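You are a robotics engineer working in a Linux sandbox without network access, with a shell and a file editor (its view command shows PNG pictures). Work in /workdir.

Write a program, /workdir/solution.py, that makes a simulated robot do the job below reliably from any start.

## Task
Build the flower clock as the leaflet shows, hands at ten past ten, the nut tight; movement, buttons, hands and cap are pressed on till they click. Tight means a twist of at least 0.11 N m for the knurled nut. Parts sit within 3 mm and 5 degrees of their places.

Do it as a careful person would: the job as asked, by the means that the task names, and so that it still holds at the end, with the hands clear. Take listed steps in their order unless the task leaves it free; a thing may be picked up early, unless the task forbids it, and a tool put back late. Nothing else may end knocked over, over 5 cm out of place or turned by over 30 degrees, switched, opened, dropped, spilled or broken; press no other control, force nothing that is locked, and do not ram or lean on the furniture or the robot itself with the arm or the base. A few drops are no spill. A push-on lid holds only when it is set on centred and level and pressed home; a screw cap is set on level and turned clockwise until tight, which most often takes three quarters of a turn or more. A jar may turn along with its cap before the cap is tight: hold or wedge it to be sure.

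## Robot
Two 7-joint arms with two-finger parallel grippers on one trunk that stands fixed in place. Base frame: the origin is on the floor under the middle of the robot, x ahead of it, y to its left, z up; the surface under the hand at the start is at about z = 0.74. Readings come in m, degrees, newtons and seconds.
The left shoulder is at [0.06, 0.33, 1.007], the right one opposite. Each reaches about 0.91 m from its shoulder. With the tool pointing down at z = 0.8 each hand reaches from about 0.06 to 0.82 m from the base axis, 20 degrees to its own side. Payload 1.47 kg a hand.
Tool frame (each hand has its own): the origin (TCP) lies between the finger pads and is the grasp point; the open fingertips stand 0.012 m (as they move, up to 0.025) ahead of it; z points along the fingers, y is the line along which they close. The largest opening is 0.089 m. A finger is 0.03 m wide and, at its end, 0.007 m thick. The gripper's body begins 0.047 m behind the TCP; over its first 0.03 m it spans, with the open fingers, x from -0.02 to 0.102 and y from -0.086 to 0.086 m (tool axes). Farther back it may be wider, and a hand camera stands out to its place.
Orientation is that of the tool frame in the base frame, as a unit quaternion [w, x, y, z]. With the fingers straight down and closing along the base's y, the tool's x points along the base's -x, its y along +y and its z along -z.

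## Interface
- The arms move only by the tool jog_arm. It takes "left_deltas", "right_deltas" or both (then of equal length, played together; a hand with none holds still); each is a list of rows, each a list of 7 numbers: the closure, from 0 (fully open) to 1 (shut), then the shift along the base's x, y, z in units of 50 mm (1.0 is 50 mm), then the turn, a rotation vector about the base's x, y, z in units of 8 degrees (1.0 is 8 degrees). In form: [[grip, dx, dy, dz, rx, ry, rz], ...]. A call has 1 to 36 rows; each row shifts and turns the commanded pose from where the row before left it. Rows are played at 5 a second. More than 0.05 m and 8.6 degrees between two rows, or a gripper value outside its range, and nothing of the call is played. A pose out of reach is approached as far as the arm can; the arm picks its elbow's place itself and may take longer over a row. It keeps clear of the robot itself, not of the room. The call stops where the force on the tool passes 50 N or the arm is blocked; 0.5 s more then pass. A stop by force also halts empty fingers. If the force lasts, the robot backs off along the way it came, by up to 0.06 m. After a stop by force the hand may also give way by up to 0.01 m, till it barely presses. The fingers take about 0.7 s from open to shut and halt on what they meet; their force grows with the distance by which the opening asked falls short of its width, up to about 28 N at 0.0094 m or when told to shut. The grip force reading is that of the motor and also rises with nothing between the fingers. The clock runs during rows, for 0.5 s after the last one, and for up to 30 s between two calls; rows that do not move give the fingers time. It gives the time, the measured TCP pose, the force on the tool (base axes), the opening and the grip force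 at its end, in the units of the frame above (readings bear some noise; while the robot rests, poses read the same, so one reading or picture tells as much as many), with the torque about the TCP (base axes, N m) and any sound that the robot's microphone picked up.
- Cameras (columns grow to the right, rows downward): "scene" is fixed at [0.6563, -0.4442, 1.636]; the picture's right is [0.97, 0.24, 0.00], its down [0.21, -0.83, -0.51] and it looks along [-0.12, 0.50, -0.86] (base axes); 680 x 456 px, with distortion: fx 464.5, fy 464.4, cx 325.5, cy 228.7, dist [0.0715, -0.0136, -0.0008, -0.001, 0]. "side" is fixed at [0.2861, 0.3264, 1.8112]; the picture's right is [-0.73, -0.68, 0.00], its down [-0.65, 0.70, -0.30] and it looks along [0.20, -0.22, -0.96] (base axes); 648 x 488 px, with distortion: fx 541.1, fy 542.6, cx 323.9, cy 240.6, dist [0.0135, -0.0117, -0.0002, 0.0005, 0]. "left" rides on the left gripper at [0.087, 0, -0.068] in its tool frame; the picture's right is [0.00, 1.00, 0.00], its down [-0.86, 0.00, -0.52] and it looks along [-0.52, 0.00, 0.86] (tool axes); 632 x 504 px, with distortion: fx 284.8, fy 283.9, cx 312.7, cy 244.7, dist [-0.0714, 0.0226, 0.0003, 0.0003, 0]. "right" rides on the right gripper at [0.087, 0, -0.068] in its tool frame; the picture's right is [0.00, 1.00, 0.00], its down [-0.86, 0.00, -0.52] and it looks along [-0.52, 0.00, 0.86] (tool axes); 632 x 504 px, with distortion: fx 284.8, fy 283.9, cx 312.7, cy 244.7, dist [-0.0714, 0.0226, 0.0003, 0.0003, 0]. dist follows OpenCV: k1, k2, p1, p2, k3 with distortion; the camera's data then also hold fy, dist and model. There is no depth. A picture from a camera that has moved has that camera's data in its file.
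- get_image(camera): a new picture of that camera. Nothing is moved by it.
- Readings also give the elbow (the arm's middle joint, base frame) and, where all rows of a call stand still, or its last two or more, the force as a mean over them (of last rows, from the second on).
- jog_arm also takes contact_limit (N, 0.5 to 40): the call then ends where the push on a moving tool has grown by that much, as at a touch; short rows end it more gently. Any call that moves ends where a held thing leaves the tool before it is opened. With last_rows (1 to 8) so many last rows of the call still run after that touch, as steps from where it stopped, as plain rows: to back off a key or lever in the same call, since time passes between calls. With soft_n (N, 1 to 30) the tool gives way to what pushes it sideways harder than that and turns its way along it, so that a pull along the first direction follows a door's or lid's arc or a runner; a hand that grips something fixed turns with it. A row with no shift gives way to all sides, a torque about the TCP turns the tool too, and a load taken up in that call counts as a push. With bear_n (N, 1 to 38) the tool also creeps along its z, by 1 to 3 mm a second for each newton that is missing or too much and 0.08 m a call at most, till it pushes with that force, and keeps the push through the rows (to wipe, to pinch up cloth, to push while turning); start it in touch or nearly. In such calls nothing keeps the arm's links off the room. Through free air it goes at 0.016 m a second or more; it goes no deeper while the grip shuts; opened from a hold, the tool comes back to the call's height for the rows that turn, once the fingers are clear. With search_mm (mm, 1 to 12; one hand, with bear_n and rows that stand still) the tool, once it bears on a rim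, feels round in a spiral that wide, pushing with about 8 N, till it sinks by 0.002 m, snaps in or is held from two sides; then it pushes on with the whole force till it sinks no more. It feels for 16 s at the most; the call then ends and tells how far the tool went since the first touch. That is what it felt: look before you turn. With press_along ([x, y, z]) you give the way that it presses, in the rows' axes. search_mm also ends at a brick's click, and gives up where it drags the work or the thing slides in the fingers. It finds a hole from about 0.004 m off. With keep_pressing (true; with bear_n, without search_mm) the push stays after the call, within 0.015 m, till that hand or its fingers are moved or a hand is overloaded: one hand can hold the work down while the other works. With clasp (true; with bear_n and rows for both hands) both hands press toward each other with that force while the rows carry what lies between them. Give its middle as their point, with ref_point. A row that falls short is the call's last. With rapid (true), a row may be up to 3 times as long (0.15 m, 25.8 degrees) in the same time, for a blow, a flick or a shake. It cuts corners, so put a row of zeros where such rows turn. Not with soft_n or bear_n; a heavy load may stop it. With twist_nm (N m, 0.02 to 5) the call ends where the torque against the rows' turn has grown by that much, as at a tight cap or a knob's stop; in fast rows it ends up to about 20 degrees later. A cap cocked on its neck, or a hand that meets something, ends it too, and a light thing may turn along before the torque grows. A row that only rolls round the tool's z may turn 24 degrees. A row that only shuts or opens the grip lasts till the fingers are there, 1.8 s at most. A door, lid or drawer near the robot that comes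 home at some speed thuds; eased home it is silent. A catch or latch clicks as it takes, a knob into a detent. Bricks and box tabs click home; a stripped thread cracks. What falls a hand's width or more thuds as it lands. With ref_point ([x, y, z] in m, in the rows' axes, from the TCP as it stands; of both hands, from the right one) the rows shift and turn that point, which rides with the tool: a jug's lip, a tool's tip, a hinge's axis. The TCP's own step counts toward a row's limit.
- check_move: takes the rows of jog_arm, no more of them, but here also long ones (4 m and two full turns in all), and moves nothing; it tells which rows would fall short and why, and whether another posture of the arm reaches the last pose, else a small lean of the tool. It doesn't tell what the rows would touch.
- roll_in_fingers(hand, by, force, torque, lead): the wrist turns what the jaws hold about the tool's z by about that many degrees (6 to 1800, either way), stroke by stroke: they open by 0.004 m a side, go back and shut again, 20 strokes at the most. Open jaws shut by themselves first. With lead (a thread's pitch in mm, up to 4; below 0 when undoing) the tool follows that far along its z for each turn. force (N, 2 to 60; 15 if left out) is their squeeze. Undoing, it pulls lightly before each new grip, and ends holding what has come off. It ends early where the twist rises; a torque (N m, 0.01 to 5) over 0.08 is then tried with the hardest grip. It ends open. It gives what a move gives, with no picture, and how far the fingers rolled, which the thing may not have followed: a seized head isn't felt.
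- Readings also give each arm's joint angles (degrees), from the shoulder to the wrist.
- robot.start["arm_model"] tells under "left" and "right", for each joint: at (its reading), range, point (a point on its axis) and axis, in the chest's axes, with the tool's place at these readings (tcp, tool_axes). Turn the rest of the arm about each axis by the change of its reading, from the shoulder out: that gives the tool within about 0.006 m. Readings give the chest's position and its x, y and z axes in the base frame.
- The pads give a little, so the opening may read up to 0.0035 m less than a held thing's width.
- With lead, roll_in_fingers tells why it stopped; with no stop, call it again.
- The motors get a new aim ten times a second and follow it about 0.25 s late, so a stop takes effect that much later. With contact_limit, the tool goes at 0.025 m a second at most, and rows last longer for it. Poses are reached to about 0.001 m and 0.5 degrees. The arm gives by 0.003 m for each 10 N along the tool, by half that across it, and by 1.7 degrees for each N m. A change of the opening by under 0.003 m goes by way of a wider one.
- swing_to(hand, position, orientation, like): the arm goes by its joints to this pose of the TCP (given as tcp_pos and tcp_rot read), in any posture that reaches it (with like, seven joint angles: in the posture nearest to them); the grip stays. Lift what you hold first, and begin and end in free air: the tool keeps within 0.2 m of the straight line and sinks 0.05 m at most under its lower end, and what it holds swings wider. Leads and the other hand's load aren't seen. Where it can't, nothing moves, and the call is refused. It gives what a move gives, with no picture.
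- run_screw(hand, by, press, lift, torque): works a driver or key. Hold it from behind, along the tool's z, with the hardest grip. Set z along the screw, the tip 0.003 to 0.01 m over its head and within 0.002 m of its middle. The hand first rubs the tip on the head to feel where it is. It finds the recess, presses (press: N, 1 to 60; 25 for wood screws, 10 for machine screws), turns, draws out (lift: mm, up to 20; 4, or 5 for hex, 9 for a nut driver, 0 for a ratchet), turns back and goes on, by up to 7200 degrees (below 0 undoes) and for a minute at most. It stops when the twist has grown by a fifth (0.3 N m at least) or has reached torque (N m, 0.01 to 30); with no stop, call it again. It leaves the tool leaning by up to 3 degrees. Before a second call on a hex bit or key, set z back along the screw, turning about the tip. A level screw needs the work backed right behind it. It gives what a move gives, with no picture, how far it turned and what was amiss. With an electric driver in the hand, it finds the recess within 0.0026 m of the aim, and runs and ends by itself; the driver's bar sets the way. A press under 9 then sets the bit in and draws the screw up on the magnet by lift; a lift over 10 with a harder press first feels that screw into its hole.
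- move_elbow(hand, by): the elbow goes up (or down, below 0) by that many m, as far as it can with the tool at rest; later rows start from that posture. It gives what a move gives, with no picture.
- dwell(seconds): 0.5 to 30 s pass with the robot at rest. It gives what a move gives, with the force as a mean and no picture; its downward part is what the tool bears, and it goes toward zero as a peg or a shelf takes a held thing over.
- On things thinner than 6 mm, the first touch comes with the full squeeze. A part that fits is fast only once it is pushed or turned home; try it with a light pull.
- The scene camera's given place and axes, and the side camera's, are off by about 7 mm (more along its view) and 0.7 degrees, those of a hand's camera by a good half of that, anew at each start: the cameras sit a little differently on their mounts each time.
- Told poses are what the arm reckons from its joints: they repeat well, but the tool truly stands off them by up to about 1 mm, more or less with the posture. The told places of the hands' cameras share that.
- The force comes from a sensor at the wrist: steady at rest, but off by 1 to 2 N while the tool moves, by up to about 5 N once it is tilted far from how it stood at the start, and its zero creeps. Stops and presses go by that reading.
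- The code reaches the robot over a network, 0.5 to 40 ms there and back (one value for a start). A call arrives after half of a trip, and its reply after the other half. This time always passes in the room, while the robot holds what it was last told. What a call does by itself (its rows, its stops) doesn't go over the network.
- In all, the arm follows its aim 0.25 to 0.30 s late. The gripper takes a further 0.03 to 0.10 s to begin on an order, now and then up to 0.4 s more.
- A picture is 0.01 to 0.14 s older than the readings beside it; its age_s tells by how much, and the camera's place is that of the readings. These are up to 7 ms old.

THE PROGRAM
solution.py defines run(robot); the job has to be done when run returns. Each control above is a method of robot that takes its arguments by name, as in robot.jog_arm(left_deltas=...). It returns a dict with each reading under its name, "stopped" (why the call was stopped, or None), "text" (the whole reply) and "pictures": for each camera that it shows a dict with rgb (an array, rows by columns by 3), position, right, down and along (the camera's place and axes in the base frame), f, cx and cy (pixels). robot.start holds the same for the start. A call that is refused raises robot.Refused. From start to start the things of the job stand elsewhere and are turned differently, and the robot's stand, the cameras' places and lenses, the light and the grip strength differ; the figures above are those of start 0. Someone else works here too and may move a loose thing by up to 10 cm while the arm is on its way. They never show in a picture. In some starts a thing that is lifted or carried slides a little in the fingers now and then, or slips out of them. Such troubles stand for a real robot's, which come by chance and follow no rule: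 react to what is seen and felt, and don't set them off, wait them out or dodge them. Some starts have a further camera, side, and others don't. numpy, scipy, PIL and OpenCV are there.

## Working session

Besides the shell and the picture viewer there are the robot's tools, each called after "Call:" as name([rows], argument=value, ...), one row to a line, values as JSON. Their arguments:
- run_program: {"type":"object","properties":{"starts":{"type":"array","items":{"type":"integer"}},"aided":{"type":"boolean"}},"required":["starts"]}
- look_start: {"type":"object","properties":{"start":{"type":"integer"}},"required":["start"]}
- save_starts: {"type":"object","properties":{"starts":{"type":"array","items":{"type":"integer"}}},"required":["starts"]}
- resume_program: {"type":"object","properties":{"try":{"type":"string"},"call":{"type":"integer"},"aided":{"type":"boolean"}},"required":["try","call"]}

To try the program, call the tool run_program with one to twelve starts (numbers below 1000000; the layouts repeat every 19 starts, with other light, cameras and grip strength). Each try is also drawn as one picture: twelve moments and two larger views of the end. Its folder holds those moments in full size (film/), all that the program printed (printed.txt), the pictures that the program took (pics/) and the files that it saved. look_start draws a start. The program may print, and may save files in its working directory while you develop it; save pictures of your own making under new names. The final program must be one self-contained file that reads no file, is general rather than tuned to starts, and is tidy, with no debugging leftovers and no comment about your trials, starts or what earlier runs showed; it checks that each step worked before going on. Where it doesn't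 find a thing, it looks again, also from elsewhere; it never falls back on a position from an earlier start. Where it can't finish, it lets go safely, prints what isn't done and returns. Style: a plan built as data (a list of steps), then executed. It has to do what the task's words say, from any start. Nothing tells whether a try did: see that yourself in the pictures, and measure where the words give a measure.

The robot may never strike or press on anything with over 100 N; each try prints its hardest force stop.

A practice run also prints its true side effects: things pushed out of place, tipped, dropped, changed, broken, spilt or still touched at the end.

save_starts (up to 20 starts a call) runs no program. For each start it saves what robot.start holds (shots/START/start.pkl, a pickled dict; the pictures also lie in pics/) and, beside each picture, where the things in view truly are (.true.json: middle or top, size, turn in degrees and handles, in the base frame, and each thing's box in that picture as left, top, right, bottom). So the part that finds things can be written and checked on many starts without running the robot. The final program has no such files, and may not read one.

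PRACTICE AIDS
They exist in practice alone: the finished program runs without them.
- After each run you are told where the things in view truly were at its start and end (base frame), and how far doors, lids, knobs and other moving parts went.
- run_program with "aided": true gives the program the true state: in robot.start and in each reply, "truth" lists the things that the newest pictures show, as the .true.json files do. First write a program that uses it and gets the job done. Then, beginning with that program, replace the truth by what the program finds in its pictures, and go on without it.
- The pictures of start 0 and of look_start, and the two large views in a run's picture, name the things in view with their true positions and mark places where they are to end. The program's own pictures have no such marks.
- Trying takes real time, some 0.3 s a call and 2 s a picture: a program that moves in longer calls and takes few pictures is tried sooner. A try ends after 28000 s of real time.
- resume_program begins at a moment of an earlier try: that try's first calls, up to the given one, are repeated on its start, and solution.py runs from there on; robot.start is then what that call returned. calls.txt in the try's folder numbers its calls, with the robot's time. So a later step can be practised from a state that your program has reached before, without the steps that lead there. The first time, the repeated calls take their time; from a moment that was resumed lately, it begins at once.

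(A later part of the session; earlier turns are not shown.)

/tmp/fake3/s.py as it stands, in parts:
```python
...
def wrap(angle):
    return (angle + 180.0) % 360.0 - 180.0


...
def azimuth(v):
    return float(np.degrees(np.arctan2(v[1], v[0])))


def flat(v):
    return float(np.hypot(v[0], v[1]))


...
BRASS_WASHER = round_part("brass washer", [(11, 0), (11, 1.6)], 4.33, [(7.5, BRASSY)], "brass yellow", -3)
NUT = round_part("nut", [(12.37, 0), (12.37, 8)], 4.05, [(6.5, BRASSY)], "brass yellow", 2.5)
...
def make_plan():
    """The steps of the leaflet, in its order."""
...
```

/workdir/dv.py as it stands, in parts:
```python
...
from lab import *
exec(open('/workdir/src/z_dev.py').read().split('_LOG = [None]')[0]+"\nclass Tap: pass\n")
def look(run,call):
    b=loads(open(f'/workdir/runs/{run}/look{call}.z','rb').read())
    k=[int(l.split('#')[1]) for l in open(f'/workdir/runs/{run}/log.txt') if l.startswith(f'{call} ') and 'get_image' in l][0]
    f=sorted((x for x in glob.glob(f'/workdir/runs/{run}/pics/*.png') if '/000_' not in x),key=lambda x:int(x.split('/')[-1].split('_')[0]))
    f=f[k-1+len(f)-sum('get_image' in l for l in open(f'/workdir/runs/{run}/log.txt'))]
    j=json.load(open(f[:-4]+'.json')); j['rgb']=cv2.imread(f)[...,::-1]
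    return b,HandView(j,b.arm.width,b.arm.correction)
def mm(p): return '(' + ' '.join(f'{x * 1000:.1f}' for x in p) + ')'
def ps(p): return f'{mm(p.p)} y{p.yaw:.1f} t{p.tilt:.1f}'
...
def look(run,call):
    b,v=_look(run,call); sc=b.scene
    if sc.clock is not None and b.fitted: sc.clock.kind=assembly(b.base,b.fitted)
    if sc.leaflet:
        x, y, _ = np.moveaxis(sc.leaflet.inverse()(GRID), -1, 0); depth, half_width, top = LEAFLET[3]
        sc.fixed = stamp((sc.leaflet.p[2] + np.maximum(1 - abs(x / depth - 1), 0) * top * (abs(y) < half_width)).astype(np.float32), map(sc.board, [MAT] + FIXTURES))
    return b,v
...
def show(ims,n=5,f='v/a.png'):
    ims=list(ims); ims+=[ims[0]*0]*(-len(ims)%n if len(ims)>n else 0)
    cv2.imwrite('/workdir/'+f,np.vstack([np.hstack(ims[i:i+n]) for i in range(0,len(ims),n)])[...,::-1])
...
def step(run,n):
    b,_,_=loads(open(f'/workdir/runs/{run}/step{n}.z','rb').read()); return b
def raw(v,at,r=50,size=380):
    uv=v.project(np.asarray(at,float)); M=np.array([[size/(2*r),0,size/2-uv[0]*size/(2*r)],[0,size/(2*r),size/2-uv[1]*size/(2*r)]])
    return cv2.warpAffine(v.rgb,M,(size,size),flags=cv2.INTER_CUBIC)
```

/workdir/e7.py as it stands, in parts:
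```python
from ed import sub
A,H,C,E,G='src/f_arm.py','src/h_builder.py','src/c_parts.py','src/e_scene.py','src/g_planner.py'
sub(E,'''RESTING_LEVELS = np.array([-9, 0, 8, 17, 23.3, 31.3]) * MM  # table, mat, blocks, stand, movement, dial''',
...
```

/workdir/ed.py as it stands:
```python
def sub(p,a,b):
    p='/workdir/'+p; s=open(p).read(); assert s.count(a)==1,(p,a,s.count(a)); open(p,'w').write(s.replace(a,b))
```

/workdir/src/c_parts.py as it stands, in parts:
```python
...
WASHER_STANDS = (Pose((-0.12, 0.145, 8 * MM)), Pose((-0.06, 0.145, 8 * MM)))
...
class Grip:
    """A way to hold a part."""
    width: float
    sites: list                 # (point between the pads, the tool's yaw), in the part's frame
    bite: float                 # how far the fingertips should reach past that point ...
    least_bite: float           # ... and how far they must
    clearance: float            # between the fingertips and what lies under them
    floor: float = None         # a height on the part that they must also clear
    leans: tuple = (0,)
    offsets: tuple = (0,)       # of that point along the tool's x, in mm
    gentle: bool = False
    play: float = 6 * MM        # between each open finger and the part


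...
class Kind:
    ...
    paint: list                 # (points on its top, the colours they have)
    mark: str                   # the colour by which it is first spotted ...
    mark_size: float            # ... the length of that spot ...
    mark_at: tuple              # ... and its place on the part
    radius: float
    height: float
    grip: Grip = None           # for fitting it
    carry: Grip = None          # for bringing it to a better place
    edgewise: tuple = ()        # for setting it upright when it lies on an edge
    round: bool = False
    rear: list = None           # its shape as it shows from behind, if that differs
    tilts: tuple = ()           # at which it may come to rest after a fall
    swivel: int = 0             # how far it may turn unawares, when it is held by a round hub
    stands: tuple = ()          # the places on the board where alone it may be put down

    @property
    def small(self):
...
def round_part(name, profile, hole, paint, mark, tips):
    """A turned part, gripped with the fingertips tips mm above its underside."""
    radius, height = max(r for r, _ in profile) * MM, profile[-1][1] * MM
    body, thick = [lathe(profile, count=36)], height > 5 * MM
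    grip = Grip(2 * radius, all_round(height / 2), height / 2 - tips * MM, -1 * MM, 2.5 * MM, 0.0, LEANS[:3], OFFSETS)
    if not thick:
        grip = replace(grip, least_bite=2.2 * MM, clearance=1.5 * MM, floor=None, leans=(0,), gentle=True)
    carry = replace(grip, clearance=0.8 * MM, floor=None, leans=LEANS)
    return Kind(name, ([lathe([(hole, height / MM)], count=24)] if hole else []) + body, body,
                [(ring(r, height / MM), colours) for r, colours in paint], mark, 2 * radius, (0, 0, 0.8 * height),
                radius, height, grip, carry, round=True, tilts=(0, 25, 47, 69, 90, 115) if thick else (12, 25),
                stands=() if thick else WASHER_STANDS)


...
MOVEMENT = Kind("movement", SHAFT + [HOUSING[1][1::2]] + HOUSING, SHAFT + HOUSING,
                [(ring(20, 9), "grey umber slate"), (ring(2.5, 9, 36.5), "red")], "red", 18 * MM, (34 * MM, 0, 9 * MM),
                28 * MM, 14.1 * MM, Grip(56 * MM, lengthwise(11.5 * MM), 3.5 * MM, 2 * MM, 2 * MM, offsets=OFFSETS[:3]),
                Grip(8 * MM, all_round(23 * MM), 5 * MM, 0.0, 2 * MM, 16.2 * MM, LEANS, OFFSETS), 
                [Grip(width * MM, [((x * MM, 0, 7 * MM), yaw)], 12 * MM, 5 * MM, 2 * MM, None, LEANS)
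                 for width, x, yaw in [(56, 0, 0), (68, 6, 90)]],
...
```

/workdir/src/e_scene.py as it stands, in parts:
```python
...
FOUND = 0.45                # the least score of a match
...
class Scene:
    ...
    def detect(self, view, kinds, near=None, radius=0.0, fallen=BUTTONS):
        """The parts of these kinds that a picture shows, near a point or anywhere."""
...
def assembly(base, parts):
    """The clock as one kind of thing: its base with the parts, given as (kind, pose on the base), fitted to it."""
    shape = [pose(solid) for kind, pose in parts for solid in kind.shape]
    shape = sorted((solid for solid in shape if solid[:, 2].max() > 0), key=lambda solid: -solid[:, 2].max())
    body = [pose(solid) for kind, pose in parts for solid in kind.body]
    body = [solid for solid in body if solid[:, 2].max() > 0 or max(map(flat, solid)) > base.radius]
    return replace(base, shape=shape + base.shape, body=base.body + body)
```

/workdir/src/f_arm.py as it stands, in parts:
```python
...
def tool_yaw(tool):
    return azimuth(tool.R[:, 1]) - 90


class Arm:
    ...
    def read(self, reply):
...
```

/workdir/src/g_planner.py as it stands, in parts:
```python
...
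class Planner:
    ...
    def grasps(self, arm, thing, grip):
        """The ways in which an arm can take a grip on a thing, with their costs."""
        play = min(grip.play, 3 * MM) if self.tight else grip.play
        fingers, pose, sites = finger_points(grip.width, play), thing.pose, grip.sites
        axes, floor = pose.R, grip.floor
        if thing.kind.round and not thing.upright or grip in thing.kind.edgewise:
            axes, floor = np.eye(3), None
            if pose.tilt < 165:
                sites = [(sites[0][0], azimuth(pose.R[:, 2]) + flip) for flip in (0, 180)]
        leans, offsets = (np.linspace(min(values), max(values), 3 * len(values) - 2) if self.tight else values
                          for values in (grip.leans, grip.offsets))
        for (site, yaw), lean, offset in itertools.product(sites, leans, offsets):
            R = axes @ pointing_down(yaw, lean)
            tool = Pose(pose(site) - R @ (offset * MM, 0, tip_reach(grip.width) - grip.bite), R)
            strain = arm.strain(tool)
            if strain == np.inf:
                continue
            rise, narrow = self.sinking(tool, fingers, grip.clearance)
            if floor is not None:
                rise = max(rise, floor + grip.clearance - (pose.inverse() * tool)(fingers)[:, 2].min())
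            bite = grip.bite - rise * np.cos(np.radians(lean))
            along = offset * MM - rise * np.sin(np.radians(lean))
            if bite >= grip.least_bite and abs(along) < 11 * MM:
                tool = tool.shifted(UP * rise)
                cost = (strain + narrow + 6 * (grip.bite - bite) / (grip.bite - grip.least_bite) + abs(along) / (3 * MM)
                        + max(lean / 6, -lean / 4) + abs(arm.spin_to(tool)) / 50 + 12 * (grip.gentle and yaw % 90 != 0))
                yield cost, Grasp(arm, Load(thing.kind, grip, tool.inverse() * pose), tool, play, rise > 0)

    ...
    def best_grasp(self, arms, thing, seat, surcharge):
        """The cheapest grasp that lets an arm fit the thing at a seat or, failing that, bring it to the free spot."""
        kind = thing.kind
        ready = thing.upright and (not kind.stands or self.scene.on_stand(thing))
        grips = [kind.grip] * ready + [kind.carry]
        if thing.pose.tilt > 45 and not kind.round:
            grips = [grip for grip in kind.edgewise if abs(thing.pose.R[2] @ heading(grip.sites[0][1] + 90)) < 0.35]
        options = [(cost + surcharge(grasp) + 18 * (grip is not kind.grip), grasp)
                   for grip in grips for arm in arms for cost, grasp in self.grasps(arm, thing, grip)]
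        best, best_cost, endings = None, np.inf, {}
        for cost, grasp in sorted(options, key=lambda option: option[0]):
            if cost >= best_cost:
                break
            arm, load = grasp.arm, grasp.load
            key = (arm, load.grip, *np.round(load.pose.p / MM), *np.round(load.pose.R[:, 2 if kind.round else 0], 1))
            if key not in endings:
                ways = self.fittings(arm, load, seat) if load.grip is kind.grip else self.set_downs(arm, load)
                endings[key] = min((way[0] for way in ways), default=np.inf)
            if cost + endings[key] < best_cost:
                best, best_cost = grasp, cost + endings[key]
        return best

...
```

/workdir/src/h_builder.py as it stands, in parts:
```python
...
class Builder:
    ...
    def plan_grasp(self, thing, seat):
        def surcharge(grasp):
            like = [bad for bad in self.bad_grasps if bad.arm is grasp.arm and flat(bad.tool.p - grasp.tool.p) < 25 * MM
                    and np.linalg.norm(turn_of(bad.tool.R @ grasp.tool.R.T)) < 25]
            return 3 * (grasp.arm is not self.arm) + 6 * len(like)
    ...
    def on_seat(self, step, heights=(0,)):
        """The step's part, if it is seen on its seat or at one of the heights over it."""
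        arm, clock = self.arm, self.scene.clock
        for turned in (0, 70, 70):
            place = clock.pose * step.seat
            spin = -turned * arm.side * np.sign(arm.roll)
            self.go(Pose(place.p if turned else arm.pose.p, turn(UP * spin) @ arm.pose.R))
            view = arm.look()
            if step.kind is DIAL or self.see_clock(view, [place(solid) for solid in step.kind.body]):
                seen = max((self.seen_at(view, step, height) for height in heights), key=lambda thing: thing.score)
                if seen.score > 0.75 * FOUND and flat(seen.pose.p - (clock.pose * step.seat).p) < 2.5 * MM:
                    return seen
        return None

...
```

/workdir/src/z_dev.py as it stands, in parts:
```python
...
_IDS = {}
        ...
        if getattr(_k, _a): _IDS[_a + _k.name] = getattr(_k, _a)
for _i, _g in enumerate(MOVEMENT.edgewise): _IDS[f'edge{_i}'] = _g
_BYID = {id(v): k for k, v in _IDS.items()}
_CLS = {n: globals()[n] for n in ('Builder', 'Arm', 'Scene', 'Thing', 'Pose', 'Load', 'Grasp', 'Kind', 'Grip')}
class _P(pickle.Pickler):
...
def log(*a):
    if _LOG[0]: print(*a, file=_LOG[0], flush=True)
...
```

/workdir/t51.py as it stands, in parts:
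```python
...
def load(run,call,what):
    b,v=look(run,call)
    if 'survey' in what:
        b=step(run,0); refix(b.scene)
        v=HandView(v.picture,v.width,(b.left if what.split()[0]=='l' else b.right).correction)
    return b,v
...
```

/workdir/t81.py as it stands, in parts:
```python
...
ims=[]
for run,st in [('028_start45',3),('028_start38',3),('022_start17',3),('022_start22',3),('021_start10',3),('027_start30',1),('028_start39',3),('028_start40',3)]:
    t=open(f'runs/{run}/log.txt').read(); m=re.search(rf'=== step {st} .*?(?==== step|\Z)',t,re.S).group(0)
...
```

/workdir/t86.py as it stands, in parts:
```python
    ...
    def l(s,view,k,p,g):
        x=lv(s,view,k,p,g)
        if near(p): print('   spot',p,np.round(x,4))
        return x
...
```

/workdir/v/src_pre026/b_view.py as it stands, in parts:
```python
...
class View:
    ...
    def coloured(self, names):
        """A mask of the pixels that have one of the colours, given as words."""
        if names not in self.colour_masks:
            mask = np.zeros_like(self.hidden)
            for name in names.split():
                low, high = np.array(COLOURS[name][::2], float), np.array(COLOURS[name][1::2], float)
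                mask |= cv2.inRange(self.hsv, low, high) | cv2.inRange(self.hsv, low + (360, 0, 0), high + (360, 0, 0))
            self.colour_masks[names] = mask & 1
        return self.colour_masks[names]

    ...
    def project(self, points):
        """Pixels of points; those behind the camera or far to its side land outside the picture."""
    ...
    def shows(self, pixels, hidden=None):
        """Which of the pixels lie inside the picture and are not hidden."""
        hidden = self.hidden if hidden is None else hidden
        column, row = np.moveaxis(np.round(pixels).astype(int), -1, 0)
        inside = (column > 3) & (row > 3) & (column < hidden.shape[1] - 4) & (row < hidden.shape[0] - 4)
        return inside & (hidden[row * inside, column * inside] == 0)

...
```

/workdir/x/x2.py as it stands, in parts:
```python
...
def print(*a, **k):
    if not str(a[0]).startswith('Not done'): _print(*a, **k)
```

```bash
cd /workdir && PYTHONPATH=. python - <<'E'
import ed
ed.sub('src/b_view.py','''            mask = np.zeros_like(self.hidden)
            for name in names.split():''','''            mask = ((self.smooth.min(2) > 235) & ("glare" in names)).astype(np.uint8)
            for name in names.split():''')
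ed.sub('src/h_builder.py','''                if seen.score > 0.75 * FOUND and flat(''','''                enough = 0.6 if step.kind in (NUT, BRASS_WASHER) else 0.75 * FOUND
                if seen.score > enough and flat(''')
E
python t86.py 2>&1 | sed 's/np.float64//g' | grep -A4 start39; cat > t82.py <<'E'
from dv import *
import re,sys
ims=[]
for run in ['028_start45']:
    t=open(f'runs/{run}/log.txt').read(); m=t[t.rindex('INJECT'):]
    calls=[int(l.split()[0]) for l in m.split('\n') if 'get_image' in l]
    print(calls[:30])
    p=np.array([.524,-.005,.761])
    for c in calls[:24]:
        b,v=look(run,c)
        if v.shows(v.project(p[None]))[0]: ims.append(raw(v,p,60,240)); print(c,v.project(p).round(),end=' ')
show(ims,6)
E
python t82.py; grep -A300 -E "INJECT" runs/028_start45/log.txt | grep -E "INJECT|=== |push|plan_grasp|inspect:|TROUBLE" | tail -30 | cut -c1-170; tail -12 runs/028_start45/printed.txt
```

```text
028_start39 609
   spot ((281.0), (88.0)) [0.78]
   level 0.7819 12 (552.6 39.1 781.9) y0.0 t0.0 0.94 (1.0, (0.69), 1.0, (-0.04))
  -> [('(552.6 39.1 781.9) y0.0 t0.0', (0.73))] 0.1 s clock z 0.7817 0.1 mat 0.7487
028_start39 611
   spot ((237.5), (306.5)) [0.78]
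   level 0.7817 4 (553.7 39.0 781.7) y0.0 t0.0 0.59 (0.94, (0.38), 1.0, (-0.19))
   fallen [0.78] 0 (552.0 39.1 786.6) y-0.1 t69.8 0.83 (0.93, (0.81), 1.0, (-0.12))
  -> [('(552.0 39.1 786.6) y-0.1 t69.8', (0.83))] 0.6 s clock z 0.7816 0.09 mat 0.7487
[399, 401, 403, 405, 409, 411, 413, 419, 424, 430, 432, 436, 438, 444, 446, 453, 455, 461, 463, 467, 471, 477, 479, 483, 493, 495, 497, 499, 501, 503]
399 [221.  85.] 401 [382. 305.] 403 [382. 305.] 405 [272. 318.] 409 [382. 305.] 419 [420.  10.] 424 [379.  34.] 430 [331. 322.] 432 [332. 354.] 436 [331. 323.] 444 [305. 351.] 446 [305. 384.] 453 [304. 355.] 461 [423. 346.] 467 [423. 348.] 471 [81. 12.] 477 [428. 342.] 483 [427. 346.]    plan_grasp 0.2s: yellow button (413.1 -203.1 739.7) y-0.0 t0.0 s0.96: right grip (413.1 -203.1 767.6) yaw 180 lean 0 in(0.0 0.0 27.9) ground False play 0.006
=== step 15 pink button at 10 after call 467
   plan_grasp 0.2s: pink button (414.7 -96.9 739.8) y-0.0 t0.0 s0.99: left grip (414.7 -96.9 767.7) yaw 180 lean 0 in(0.0 0.0 27.9) ground False play 0.006
   plan_grasp 0.2s: pink button (416.2 -98.9 739.7) y-0.0 t0.0 s0.93: left grip (411.2 -98.9 767.6) yaw 180 lean 0 in(5.0 0.0 27.9) ground False play 0.006
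=== step 16 blue button at 11 after call 483
   plan_grasp 0.1s: blue button (514.2 -12.5 757.0) y144.1 t48.7 s0.47: None
484 767s l push.go.swing.travel 3r d(0.0 0.0 68.5) a0  -> (630.3 88.0 910.0) F[-0.4, 0.5, 0.3] Tz0.0 w0.0 g19.6 q36,33  
485 769s l push.go.swing.swing swing_to #114  -> (499.5 -18.9 909.9) F[0.2, 0.6, -0.2] Tz0.0 w0.0 g18.9 q6,-25  
486 770s l free.push.go.travel 3r d(-0.6 0.5 -68.6) a0  -> (498.8 -18.7 841.8) F[0.2, 0.6, -0.6] Tz0.0 w0.0 g19.4 q6,-24  
487 774s l take.free.push.feel 14r d(0.1 0.3 -48.3) a0 {'contact_limit': 2.0} -> (498.8 -19.3 793.0) F[-0.5, 0.2, -0.3] Tz0.01 w0.0 g19.3 q6,-24  
488 777s l take.free.push.feel 13r d(30.1 14.2 0.0) a0 {'contact_limit': 8} -> (529.6 -5.4 797.3) F[-2.5, 0.7, 6.1] Tz0.01 w0.0 g19.9 q5,-27  
489 778s l take.free.push.shift 2r d(-3.6 -1.7 0.0) a0  -> (527.6 -5.8 797.0) F[0.3, 1.7, 5.3] Tz0.01 w0.0 g19.6 q5,-26  
   plan_grasp 0.1s: blue button (514.2 -12.5 757.0) y144.1 t48.7 s0.47: right CARRY (495.3 3.3 776.8) yaw 140 lean 36 in(8.1 0.0 30.5) ground True play 0.003
   plan_grasp 0.1s: blue button (525.9 -9.8 761.2) y108.6 t87.5 s0.62: None
   plan_grasp 0.1s: blue button (525.9 -9.8 761.2) y108.6 t87.5 s0.62: None
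   plan_grasp 0.1s: blue button (521.5 0.3 761.3) y115.0 t96.6 s0.67: None
   plan_grasp 0.1s: blue button (522.3 -3.8 759.4) y-71.4 t76.2 s0.52: None
   plan_grasp 0.1s: blue button (526.6 -8.3 761.7) y83.7 t83.3 s0.63: None
   plan_grasp 0.1s: blue button (522.7 0.7 762.1) y103.2 t97.1 s0.65: None
   plan_grasp 0.2s: blue button (517.1 -0.2 748.8) y-0.0 t0.0 s0.63: left grip (509.3 -4.7 776.7) yaw -150 lean 0 in(9.0 0.0 27.9) ground False play 0.006
   plan_grasp 0.1s: blue button (526.7 -8.7 760.4) y122.9 t77.3 s0.61: None
   plan_grasp 0.1s: blue button (526.7 -8.7 760.4) y122.9 t77.3 s0.61: None
   plan_grasp 0.1s: blue button (524.5 -8.9 760.5) y102.2 t83.1 s0.63: None
   plan_grasp 0.1s: blue button (520.9 0.5 761.2) y114.8 t96.6 s0.72: None
   plan_grasp 0.1s: blue button (524.2 -8.5 760.6) y102.0 t83.3 s0.63: None
   plan_grasp 0.1s: blue button (524.8 -9.1 760.9) y114.9 t83.5 s0.63: None
   plan_grasp 0.1s: blue button (522.9 0.6 762.0) y103.0 t96.9 s0.67: None
   plan_grasp 1.4s: blue button (517.1 -0.4 759.0) y-0.0 t180.0 s0.72: left CARRY (507.2 -6.1 776.7) yaw 30 lean 14 in(-6.7 -0.0 19.9) ground True play 0.003
   plan_grasp 0.1s: blue button (526.9 -10.1 761.1) y114.6 t84.0 s0.60: None
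   plan_grasp 0.1s: blue button (526.9 -10.1 761.1) y114.6 t84.0 s0.60: None
inject 8 blue button at 3: the part slipped out of the fingers
inject 12 blue button at 7: the part slipped out of the fingers
blue button at 11: no blue button was found
blue button at 11: no blue button was found
blue button at 11: no blue button was found
blue button at 11: no blue button was found
blue button at 11: no blue button was found
blue button at 11: no blue button was found
blue button at 11: no blue button was found
blue button at 11: no blue button was found
Not done: blue button at 11, hour hand, minute hand, cap
sim 1820s real 2786s cpu 116s calls 1054 pics 306 0:38 1:40 2:165 3:30 4:154 5:19 6:19 7:24 8:34 9:19 10:19 11:23 12:74 13:26 14:20 15:25 16:1050!
```

View /workdir/v/a.png

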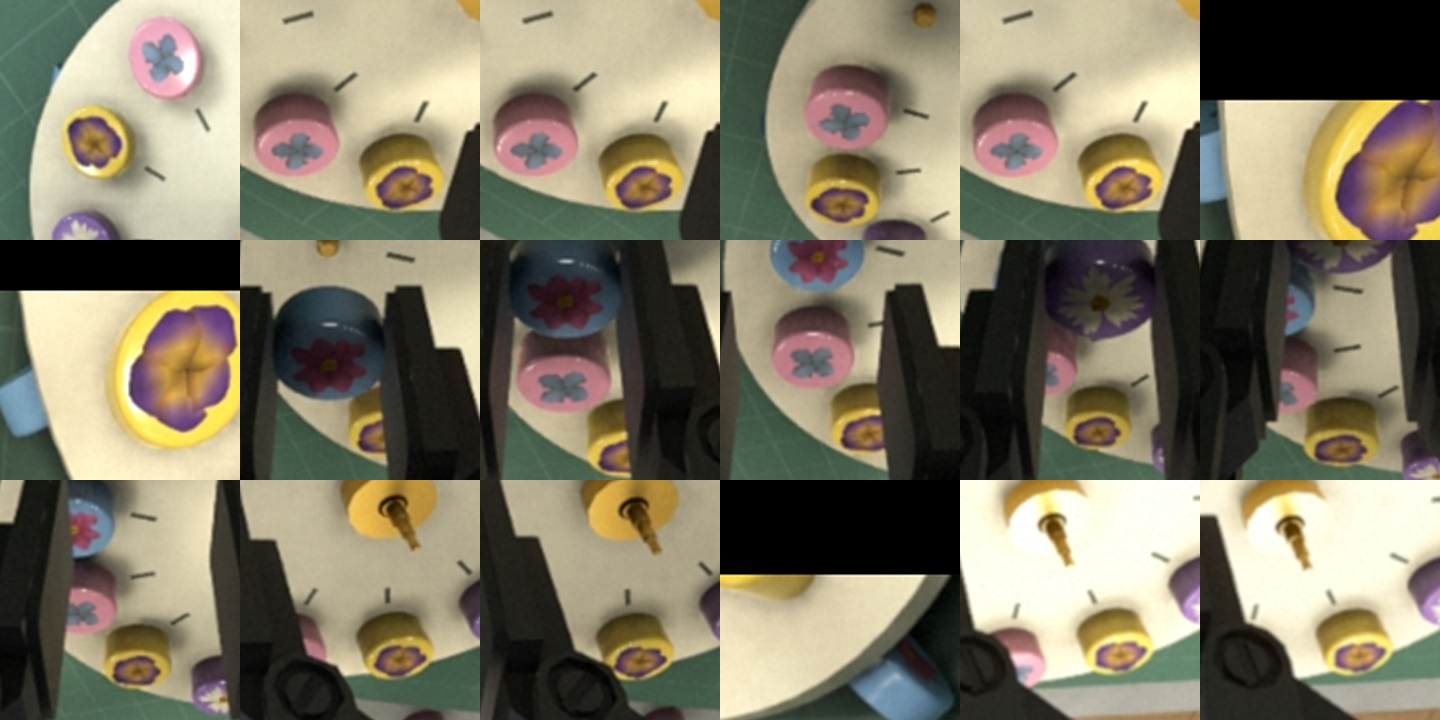

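```bash
cd /workdir && PYTHONPATH=. python - <<'E'
import ed
ed.sub('src/c_parts.py','''    gentle: bool = False
''','''    gentle: bool = False
    by_faces: bool = False      # of a round part that lies on its side
''')
ed.sub('src/c_parts.py','''    edgewise: tuple = ()        # for setting it upright when it lies on an edge''','''    edgewise: tuple = ()        # for when it lies on an edge''')
ed.sub('src/c_parts.py','''                radius, height, grip, carry, round=True, tilts=(0, 25, 47, 69, 90, 115) if thick else (12, 25),
                stands=() if thick else WASHER_STANDS)''','''                radius, height, grip, carry, [replace(carry, width=height, by_faces=True)], round=True,
                tilts=(0, 25, 47, 69, 90, 115) if thick else (12, 25), stands=() if thick else WASHER_STANDS)''')
ed.sub('src/g_planner.py','''azimuth(pose.R[:, 2]) + flip) for flip in (0, 180)]''','''azimuth(pose.R[:, 2]) + flip + 90 * grip.by_faces) for flip in (0, 180)]''')
ed.sub('src/g_planner.py','''        options = [(cost + surcharge(grasp) + 18 * (grip is not kind.grip), grasp)''','''        elif abs(thing.pose.tilt - 90) < 20:
            grips += kind.edgewise
        options = [(cost + surcharge(grasp) + 18 * (grip is not kind.grip) + 30 * grip.by_faces, grasp)''')
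ed.sub('src/z_dev.py',"for _i, _g in enumerate(MOVEMENT.edgewise): _IDS[f'edge{_i}'] = _g","for _i, _g in enumerate(MOVEMENT.edgewise): _IDS[f'edge{_i}'] = _g\nfor _k in _ALLK:\n    if _k.round: _IDS['faces' + _k.name] = _k.edgewise[0]")
E
cat > t87.py <<'E'
from dv import *
b=step('028_start45',16); b.scene.clock.kind=assembly(b.base,b.fitted); st=make_plan()[16]
t=open('runs/028_start45/log.txt').read(); import re
for c in (493,495,497,499,501,503,505,507,509,511):
    try: b,v=look('028_start45',c)
    except Exception as e: continue
    for th in b.scene.detect(v,[st.kind]):
        b.scene.things=[th]; g=b.plan_grasp(th,st.seat)[1]
        print(c,ps(th.pose),round(th.score,2),round(flat(th.middle-b.scene.clock.pose.p)*1000),g and (g.arm.hand,mm(g.tool.p),round(wrap(tool_yaw(g.tool))),round(180-g.tool.tilt),g.load.grip.by_faces,g.play))
E
python t87.py; X="see_|gap|seen_at" W=175 ./L 028_start41 "CARRY \(8[0-9][0-9]" 3 34
```

```text
493 (614.5 -34.3 781.5) y0.0 t0.0 0.78 63 ('right', '(611.5 -34.3 814.3)', -180, 29, False, 0.003)
493 (559.2 75.1 782.9) y142.5 t15.4 0.77 63 None
495 (525.8 -10.0 762.2) y108.4 t88.3 0.62 104 ('right', '(507.5 -10.9 779.3)', -161, 25, True, 0.003)
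497 (525.2 -6.6 762.1) y96.3 t68.5 0.55 103 None
499 (521.5 0.3 761.3) y115.0 t96.6 0.67 104 ('right', '(503.9 -11.5 776.8)', -160, 36, True, 0.006)
501 (522.3 -3.8 759.4) y-71.4 t76.2 0.52 106 ('right', '(503.8 -14.2 776.8)', -164, 36, True, 0.006)
503 (524.3 -8.8 759.9) y114.8 t83.3 0.62 105 ('right', '(503.2 -11.0 776.8)', -160, 36, True, 0.006)
360 608s r on_seat.swing.travel 3r d(0.0 0.0 67.2) -> (610.2 8.4 909.8) F[0.0,1.2,0.0] w88.8 g0.1 q31,-59 
361 610s r on_seat.swing.swing swing_to #80 -> (609.4 8.7 910.8) F[0.2,0.3,0.1] w88.8 g0.1 q1,0 
362 611s r on_seat.travel 3r d(0.1 -0.5 -68.3) -> (608.3 8.5 841.4) F[0.1,0.6,0.1] w88.8 g0.0 q1,0 
 plan_grasp: purple button (890.7 -252.9 741.1) y0.3 t9.0 s0.78: right CARRY (886.5 -257.0 772.4) yaw 180 lean 33 in(-13.3 0.3 28.9) ground True play 0.006
364 616s r inspect.look_from.travel 16r d(278.9 -265.9 2.5) a57 -> (887.7 -257.3 843.3) F[-0.1,0.4,0.4] Tz-0.02 w88.8 g0.0 q-7,12 
 inspect: purple button (890.7 -252.9 741.1) y0.3 t9.0 s0.78 -> purple button (894.5 -255.5 741.0) y-0.0 t0.0 s0.98
 plan_grasp: purple button (894.5 -255.5 741.0) y-0.0 t0.0 s0.98: right CARRY (888.3 -255.5 769.8) yaw 180 lean 36 in(-12.0 0.0 26.9) ground False play 0.006
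366 618s r grasp.travel 5r d(1.3 1.2 1.1) a12 -> (888.6 -255.9 845.1) F[0.0,0.4,0.3] Tz-0.03 w35.6 g0.0 q-3,9 
367 620s r grasp.move 5r d(0.5 -0.1 -61.7) -> (889.5 -256.0 783.4) F[-0.3,0.5,0.6] Tz-0.03 w35.6 g0.0 q-3,10 
368 622s r grasp.feel 9r d(-0.4 -0.0 -14.0) cl2.0 -> (888.9 -256.2 769.1) F[-0.3,0.4,0.4] Tz-0.02 w35.6 g0.1 q-3,10 
369 624s r grasp.close_on 1r d(0.0 0.0 0.0) -> (888.8 -256.2 769.0) F[-0.4,0.4,0.3] Tz-0.02 w0.0 g22.5 q-3,10 
370 625s r open_to 1r d(0.0 0.0 0.0) -> (888.9 -256.1 769.5) F[-0.2,0.6,1.2] Tz-0.03 w8.0 g0.1 q-3,10 
371 626s r travel 6r d(0.0 0.0 75.0) -> (887.8 -255.7 844.1) F[-0.3,0.5,0.7] Tz-0.04 w8.0 g0.0 q-3,9 
372 633s r find_clock.look_from.travel 26r d(-212.5 175.9 105.4) a145 -> (675.9 -79.3 949.3) F[0.4,0.6,-0.2] w88.8 g0.1 q40,-108 
374 637s r look_from.travel 15r d(-66.4 87.3 -106.9) a111 -> (609.7 7.1 842.5) F[0.2,0.7,0.2] w88.8 g0.0 q22,9 
376 638s r on_seat.travel 1r d(0.0 0.0 0.0) -> (609.7 7.0 842.5) F[0.0,0.9,0.1] w88.8 g0.1 q22,9 
378 640s r on_seat.travel 10r d(0.2 0.9 -0.2) a70 -> (609.7 7.9 842.3) F[0.1,0.7,-0.3] w88.8 g0.0 q34,-56 
380 642s r on_seat.swing.travel 3r d(0.0 0.0 67.2) -> (609.8 8.1 909.5) F[0.0,0.4,-0.1] w88.8 g0.1 q35,-58 
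381 644s r on_seat.swing.swing swing_to #86 -> (608.8 8.4 909.7) F[0.0,0.4,-0.2] w88.8 g0.0 q1,0 
382 645s r on_seat.travel 3r d(0.8 -0.4 -67.4) -> (609.8 7.6 842.5) F[0.1,0.6,0.1] w88.8 g0.0 q1,0 
 plan_grasp: purple button (894.5 -255.5 741.0) y-0.0 t0.0 s0.98: right CARRY (885.0 -261.0 768.4) yaw -150 lean 48 in(-13.1 -0.0 26.4) ground True play 0.006
384 649s r inspect.look_from.travel 14r d(275.8 -269.1 1.6) a48 -> (885.3 -261.0 843.9) F[0.4,0.3,0.5] w88.8 g0.1 q28,-50 
 inspect: purple button (894.5 -255.5 741.0) y-0.0 t0.0 s0.98 -> None
 plan_grasp: purple button (962.7 -254.6 741.0) y-0.0 t0.0 s0.93: right CARRY (951.8 -254.6 768.4) yaw 180 lean 48 in(-13.1 0.0 26.5) ground True play 0.006
386 653s r inspect.look_from.travel 16r d(67.0 5.8 -0.0) a30 -> (935.3 -254.5 844.7) F[0.0,0.0,0.3] Tz0.02 w88.8 g0.2 q-41,-3 
387 656s r look_from.swing.travel 7r d(-210.0 -0.1 64.8) -> (725.4 -255.6 908.8) F[-0.2,0.2,0.2] Tz-0.02 w88.8 g0.1 q-12,-56 
388 658s r look_from.swing.swing swing_to #88 -> (725.6 -254.9 909.9) F[-0.1,0.2,0.0] w88.8 g0.2 q-13,-15 
389 661s r inspect.look_from.travel 10r d(226.8 -0.2 -65.9) -> (936.4 -254.3 843.8) F[-0.1,0.6,0.1] Tz-0.04 w88.8 g0.0 q-15,5 
 inspect: TROUBLE the arm fell short
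390 661s r open_to 1r d(0.0 0.0 0.0) -> (936.5 -255.0 843.7) F[-0.1,0.3,0.1] Tz-0.03 w88.8 g0.0 q-15,5 
391 663s r travel 3r d(0.0 0.0 0.4) -> (936.6 -255.0 843.8) F[0.0,0.3,0.3] Tz-0.02 w88.8 g0.0 q-15,5 
392 669s r find_clock.look_from.travel 27r d(-261.4 175.2 105.7) a146 -> (675.1 -80.6 950.6) F[0.3,0.3,-0.2] w88.8 g0.1 q49,-105 
394 672s r look_from.swing.swing swing_to #89 -> (609.2 7.9 909.4) F[0.4,0.5,-0.3] Tz-0.02 w88.8 g0.0 q1,0 
395 674s r look_from.travel 3r d(0.1 -0.1 -67.2) -> (608.9 8.1 843.0) F[0.4,0.6,-0.2] w88.8 g0.1 q1,1 
397 675s r on_seat.travel 1r d(0.0 0.0 0.0) -> (608.9 8.0 842.9) F[0.2,0.4,-0.4] w88.8 g0.0 q1,1 
399 678s r on_seat.travel 10r d(1.1 0.0 -0.5) a70 -> (609.7 8.3 841.9) F[0.2,0.7,-0.1] w88.8 g0.0 q14,-64 
401 681s r on_seat.travel 12r d(0.1 -0.5 0.6) a70 -> (610.2 7.9 842.8) F[0.3,0.6,-0.5] w88.8 g0.1 q2,1 
 plan_grasp: purple button (962.7 -254.6 741.0) y-0.0 t0.0 s0.93: right CARRY (951.8 -254.6 768.4) yaw 180 lean 48 in(-13.1 0.0 26.5) ground True play 0.006
```

```bash
cd /workdir && python - <<'E'
import pickle,numpy as np
np.set_printoptions(precision=4,suppress=True,linewidth=200)
s=pickle.load(open('shots/0/start.pkl','rb')); m=s['arm_model']['right']
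print({k:(v if k!='joints' else None) for k,v in m.items()} if isinstance(m,dict) else type(m))
for j in m['joints']: print(j)
E
grep -E "^38[6-9] " runs/028_start41/calls.txt | cut -c1-300; grep -E "^(386|389) " runs/028_start41/log.txt
```

```text
{'at': [49.52, -18.19, -12.09, 116.87, -3.79, 80.92, -141.36], 'range': [[-175.0, 175.0], [-116.0, 118.0], [-175.0, 175.0], [-3.0, 181.0], [-175.0, 175.0], [-95.0, 178.0], [-175.0, 175.0]], 'point': [[0.06, -0.33, 0.0], [0.06, -0.33, 0.0], [0.0006, -0.3996, 0.2784], [0.0407, -0.3696, 0.2944], [0.3176, -0.1549, 0.3169], [0.3176, -0.1549, 0.3169], [0.3771, -0.1074, 0.22]], 'axis': [[0.0, 0.0, 1.0], [-0.7606, 0.6492, 0.0], [-0.2026, -0.2374, 0.9501], [-0.6146, 0.7861, 0.0654], [0.7716, 0.6164, -0.1572], [-0.6241, 0.7813, 0.0002], [0.0004, 0.0005, -1.0]], 'slides': [False, False, False, False, False, False, False], 'tcp': [0.3771, -0.1074, 0.0702], 'tool_axes': [[-1.0, 0.0004, -0.0004], [0.0004, 1.0, 0.0005], [0.0004, 0.0005, -1.0]]}
386 653.2 s jog_arm
387 656.1 s jog_arm
388 658.1 s swing_to
389 660.6 s jog_arm
386 653s r inspect.look_from.go.travel 16r d(67.0 5.8 -0.0) a30  -> (935.3 -254.5 844.7) F[0.0, 0.0, 0.3] Tz0.02 w88.8 g0.2 q-41,-3  
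389 661s r inspect.look_from.go.travel 10r d(226.8 -0.2 -65.9) a0  -> (936.4 -254.3 843.8) F[-0.1, 0.6, 0.1] Tz-0.04 w88.8 g0.0 q-15,5  Traceback (most recent call last):
  File "<stdin>", line 5, in <module>
KeyError: 'joints'
```

```bash
cd /workdir && grep -H "close_on" runs/02[1-8]_start*/log.txt | grep -E " w0\.[0-9] " | cut -c6-110 | head -20; echo; grep -H "inspect.*-> None" runs/02[1-8]_start*/log.txt | cut -c6-120 | head -30; echo; grep -h -B8 "close_on" runs/02[1-8]_start*/log.txt | grep -E "CARRY.*lean (2[0-9]|[3-5][0-9]) |close_on" | grep -A1 CARRY | grep -v "^--" | sed -E 's/.*s[01]\.[0-9]+: //; s/.*close_on.* (w[0-9.]+ g[0-9.]+).*/     \1/' | paste - - | cut -c1-130 | head -30
```

```text
021_start14/log.txt:297 445s r take.grasp.close_on 1r d(0.0 0.0 0.0) a0  -> (345.4 113.4 777.5) F[0.0, -0
021_start16/log.txt:348 518s r take.grasp.close_on 1r d(0.0 0.0 0.0) a0  -> (506.8 -39.6 777.8) F[-0.3, 0
022_start17/log.txt:253 380s r take.grasp.close_on 1r d(0.0 0.0 0.0) a0  -> (764.0 -308.0 779.2) F[-0.4, 
022_start22/log.txt:206 336s l take.grasp.close_on 1r d(0.0 0.0 0.0) a0  -> (580.5 -74.3 777.2) F[0.2, -0
022_start24/log.txt:478 803s r take.grasp.close_on 1r d(0.0 0.0 0.0) a0  -> (536.1 -190.4 775.7) F[0.2, -
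022_start27/log.txt:333 508s r take.grasp.close_on 1r d(0.0 0.0 0.0) a0  -> (427.6 -362.9 768.1) F[-0.4, 
028_start41/log.txt:369 624s r take.grasp.close_on 1r d(0.0 0.0 0.0) a0  -> (888.8 -256.2 769.0) F[-0.4, 
028_start44/log.txt:282 505s r take.grasp.close_on 1r d(0.0 0.0 0.0) a0  -> (694.6 -75.0 778.4) F[-0.4, -
028_start45/log.txt:92 171s r take_in_place.grasp.close_on 1r d(0.0 0.0 0.0) a0  -> (529.4 -8.5 808.5) F[

021_start10/log.txt:   inspect 0.0s: cap (849.0 607.0 743.4) y-120.0 t24.8 s0.55 -> None
021_start11/log.txt:   inspect 0.2s: movement (885.2 -272.7 739.7) y128.0 t0.0 s0.82 -> None
021_start11/log.txt:   inspect 0.1s: movement (886.0 -273.1 739.7) y127.7 t0.0 s0.91 -> None
021_start11/log.txt:   inspect 0.1s: movement (885.5 -273.1 739.7) y127.6 t0.0 s0.83 -> None
021_start11/log.txt:   inspect 0.2s: movement (885.8 -273.0 739.7) y127.6 t0.0 s0.82 -> None
021_start11/log.txt:   inspect 0.2s: movement (886.3 -273.1 739.7) y127.4 t0.0 s0.83 -> None
021_start11/log.txt:   inspect 0.1s: movement (886.0 -272.9 739.7) y127.6 t0.0 s0.85 -> None
021_start11/log.txt:   inspect 0.2s: movement (886.1 -273.1 739.7) y127.6 t0.0 s0.89 -> None
021_start11/log.txt:   inspect 0.2s: movement (885.9 -273.0 739.7) y127.6 t0.0 s0.84 -> None
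021_start11/log.txt:   inspect 0.1s: movement (885.9 -273.0 739.7) y127.7 t0.0 s0.86 -> None
021_start11/log.txt:   inspect 0.3s: movement (885.8 -273.0 739.7) y127.7 t0.0 s0.85 -> None
021_start11/log.txt:   inspect 0.2s: movement (885.7 -273.0 739.7) y127.9 t0.0 s0.85 -> None
021_start11/log.txt:   inspect 0.1s: movement (885.8 -273.1 739.7) y127.7 t0.0 s0.89 -> None
021_start11/log.txt:   inspect 0.2s: movement (884.6 -272.8 739.7) y127.8 t0.0 s0.77 -> None
021_start11/log.txt:   inspect 0.2s: movement (885.9 -273.2 739.7) y127.8 t0.0 s0.84 -> None
021_start11/log.txt:   inspect 0.1s: movement (885.8 -273.1 739.7) y127.8 t0.0 s0.91 -> None
021_start11/log.txt:   inspect 0.2s: movement (886.3 -273.2 739.7) y127.6 t0.0 s0.87 -> None
021_start11/log.txt:   inspect 0.2s: movement (885.9 -273.1 739.7) y127.7 t0.0 s0.87 -> None
021_start11/log.txt:   inspect 0.1s: movement (886.3 -273.1 739.7) y127.6 t0.0 s0.84 -> None
021_start11/log.txt:   inspect 0.2s: movement (886.5 -273.0 739.7) y127.6 t0.0 s0.83 -> None
021_start11/log.txt:   inspect 0.1s: movement (886.5 -273.4 739.7) y127.7 t0.0 s0.92 -> None
021_start11/log.txt:   inspect 0.1s: movement (886.1 -273.0 739.7) y127.7 t0.0 s0.86 -> None
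021_start11/log.txt:   inspect 0.2s: movement (886.1 -272.9 739.7) y127.6 t0.0 s0.85 -> None
021_start11/log.txt:   inspect 0.2s: movement (886.2 -272.9 739.7) y127.6 t0.0 s0.84 -> None
021_start11/log.txt:   inspect 0.1s: movement (885.9 -273.1 739.7) y127.7 t0.0 s0.93 -> None
021_start11/log.txt:   inspect 0.2s: movement (884.0 -272.2 739.7) y127.5 t0.0 s0.67 -> None
021_start11/log.txt:   inspect 0.2s: movement (886.1 -272.9 739.7) y127.8 t0.0 s0.91 -> None
021_start11/log.txt:   inspect 0.1s: movement (885.9 -273.2 739.7) y127.7 t0.0 s0.88 -> None
021_start11/log.txt:   inspect 0.3s: movement (885.8 -273.1 739.7) y127.6 t0.0 s0.88 -> None
021_start11/log.txt:   inspect 0.1s: movement (886.0 -273.1 739.7) y127.7 t0.0 s0.88 -> None

right CARRY (816.5 -200.4 783.1) yaw 154 lean 48 in(-26.1 0.0 35.1) ground False play 0.006	     w7.2 g27.3
left CARRY (425.4 -27.9 770.1) yaw -176 lean 36 in(3.5 0.0 26.6) ground True play 0.006	     w24.0 g27.2
right CARRY (411.2 -353.6 767.8) yaw -45 lean 22 in(-6.8 0.1 18.9) ground True play 0.006	     w24.0 g22.8
right CARRY (526.9 -121.0 777.0) yaw -180 lean 22 in(-1.7 0.2 18.0) ground False play 0.006	     w24.0 g23.2
right CARRY (733.7 -232.1 769.6) yaw -151 lean 24 in(-4.0 0.0 25.9) ground False play 0.006	     w23.7 g24.6
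right CARRY (428.0 -109.0 772.0) yaw 180 lean 24 in(1.0 0.0 27.8) ground False play 0.006	     w23.9 g27.5
right CARRY (886.8 -256.9 769.8) yaw 180 lean 36 in(-12.7 0.1 27.9) ground True play 0.006	right CARRY (888.4 -256.5 768.7) yaw -1
     w23.6 g27.9	right CARRY (409.5 -370.8 768.3) yaw 45 lean 22 in(-5.9 -0.1 20.8) ground True play 0.006
right CARRY (426.5 -362.5 768.4) yaw -180 lean 22 in(-2.0 0.0 18.1) ground False play 0.006	     w0.0 g22.3
right CARRY (353.2 -374.2 768.5) yaw -75 lean 22 in(-1.7 -0.0 18.0) ground False play 0.006	     w22.8 g27.8
right CARRY (425.1 -293.9 771.0) yaw 178 lean 24 in(1.0 0.0 27.8) ground False play 0.006	     w23.6 g28.0
right CARRY (879.6 -276.0 784.4) yaw -172 lean 36 in(-23.1 -0.0 39.2) ground True play 0.006	     w7.6 g27.9
right CARRY (580.1 -40.7 800.7) yaw -89 lean 28 in(-0.1 -0.0 42.9) ground True play 0.006	     w7.2 g28.0
left CARRY (570.8 253.6 783.9) yaw 74 lean 23 in(69.7 -0.4 15.9) ground True play 0.0035	     w78.0 g28.0
right CARRY (407.7 -165.6 781.8) yaw 132 lean 48 in(4.7 6.0 12.1) ground False play 0.006	     w68.0 g27.6
right CARRY (427.0 -93.2 782.8) yaw -47 lean 24 in(6.8 -6.0 5.2) ground False play 0.006	     w68.0 g27.9
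left CARRY (448.5 -99.0 782.4) yaw 140 lean 48 in(4.7 6.0 12.1) ground False play 0.006	     w68.0 g28.2
left CARRY (444.4 -95.1 782.2) yaw 139 lean 22 in(-6.7 6.0 4.9) ground False play 0.006	     w68.0 g28.0
right CARRY (446.9 -100.1 782.5) yaw 140 lean 48 in(4.7 6.0 12.1) ground False play 0.006	     w68.0 g28.1
left CARRY (455.7 -103.8 784.2) yaw 139 lean 22 in(-6.5 6.0 9.5) ground False play 0.006	     w68.0 g27.9
left CARRY (517.3 256.1 784.5) yaw 88 lean 21 in(69.8 -0.4 15.9) ground True play 0.0035	     w78.0 g27.9
right CARRY (464.8 -321.6 769.4) yaw 180 lean 24 in(-3.1 -0.0 29.7) ground True play 0.006	     w22.8 g28.1
right CARRY (886.5 -257.0 772.4) yaw 180 lean 33 in(-13.3 0.3 28.9) ground True play 0.006	right CARRY (888.3 -255.5 769.8) yaw 18
     w0.0 g22.5	right CARRY (572.0 -192.4 778.4) yaw -75 lean 22 in(-1.1 0.0 20.0) ground True play 0.006
     w23.9 g28.0	right CARRY (663.9 -52.0 777.0) yaw 105 lean 22 in(-1.0 -0.1 20.0) ground True play 0.006
     w23.8 g27.8	right CARRY (825.1 -205.7 785.5) yaw -176 lean 24 in(-18.8 -0.0 41.7) ground True play 0.006
     w7.2 g27.4	right CARRY (429.1 -29.8 770.1) yaw -177 lean 24 in(1.3 0.0 27.7) ground False play 0.006
     w24.0 g27.6	right CARRY (500.7 -415.0 770.6) yaw -89 lean 24 in(1.0 -0.0 27.8) ground False play 0.006
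     w24.1 g25.8	
```

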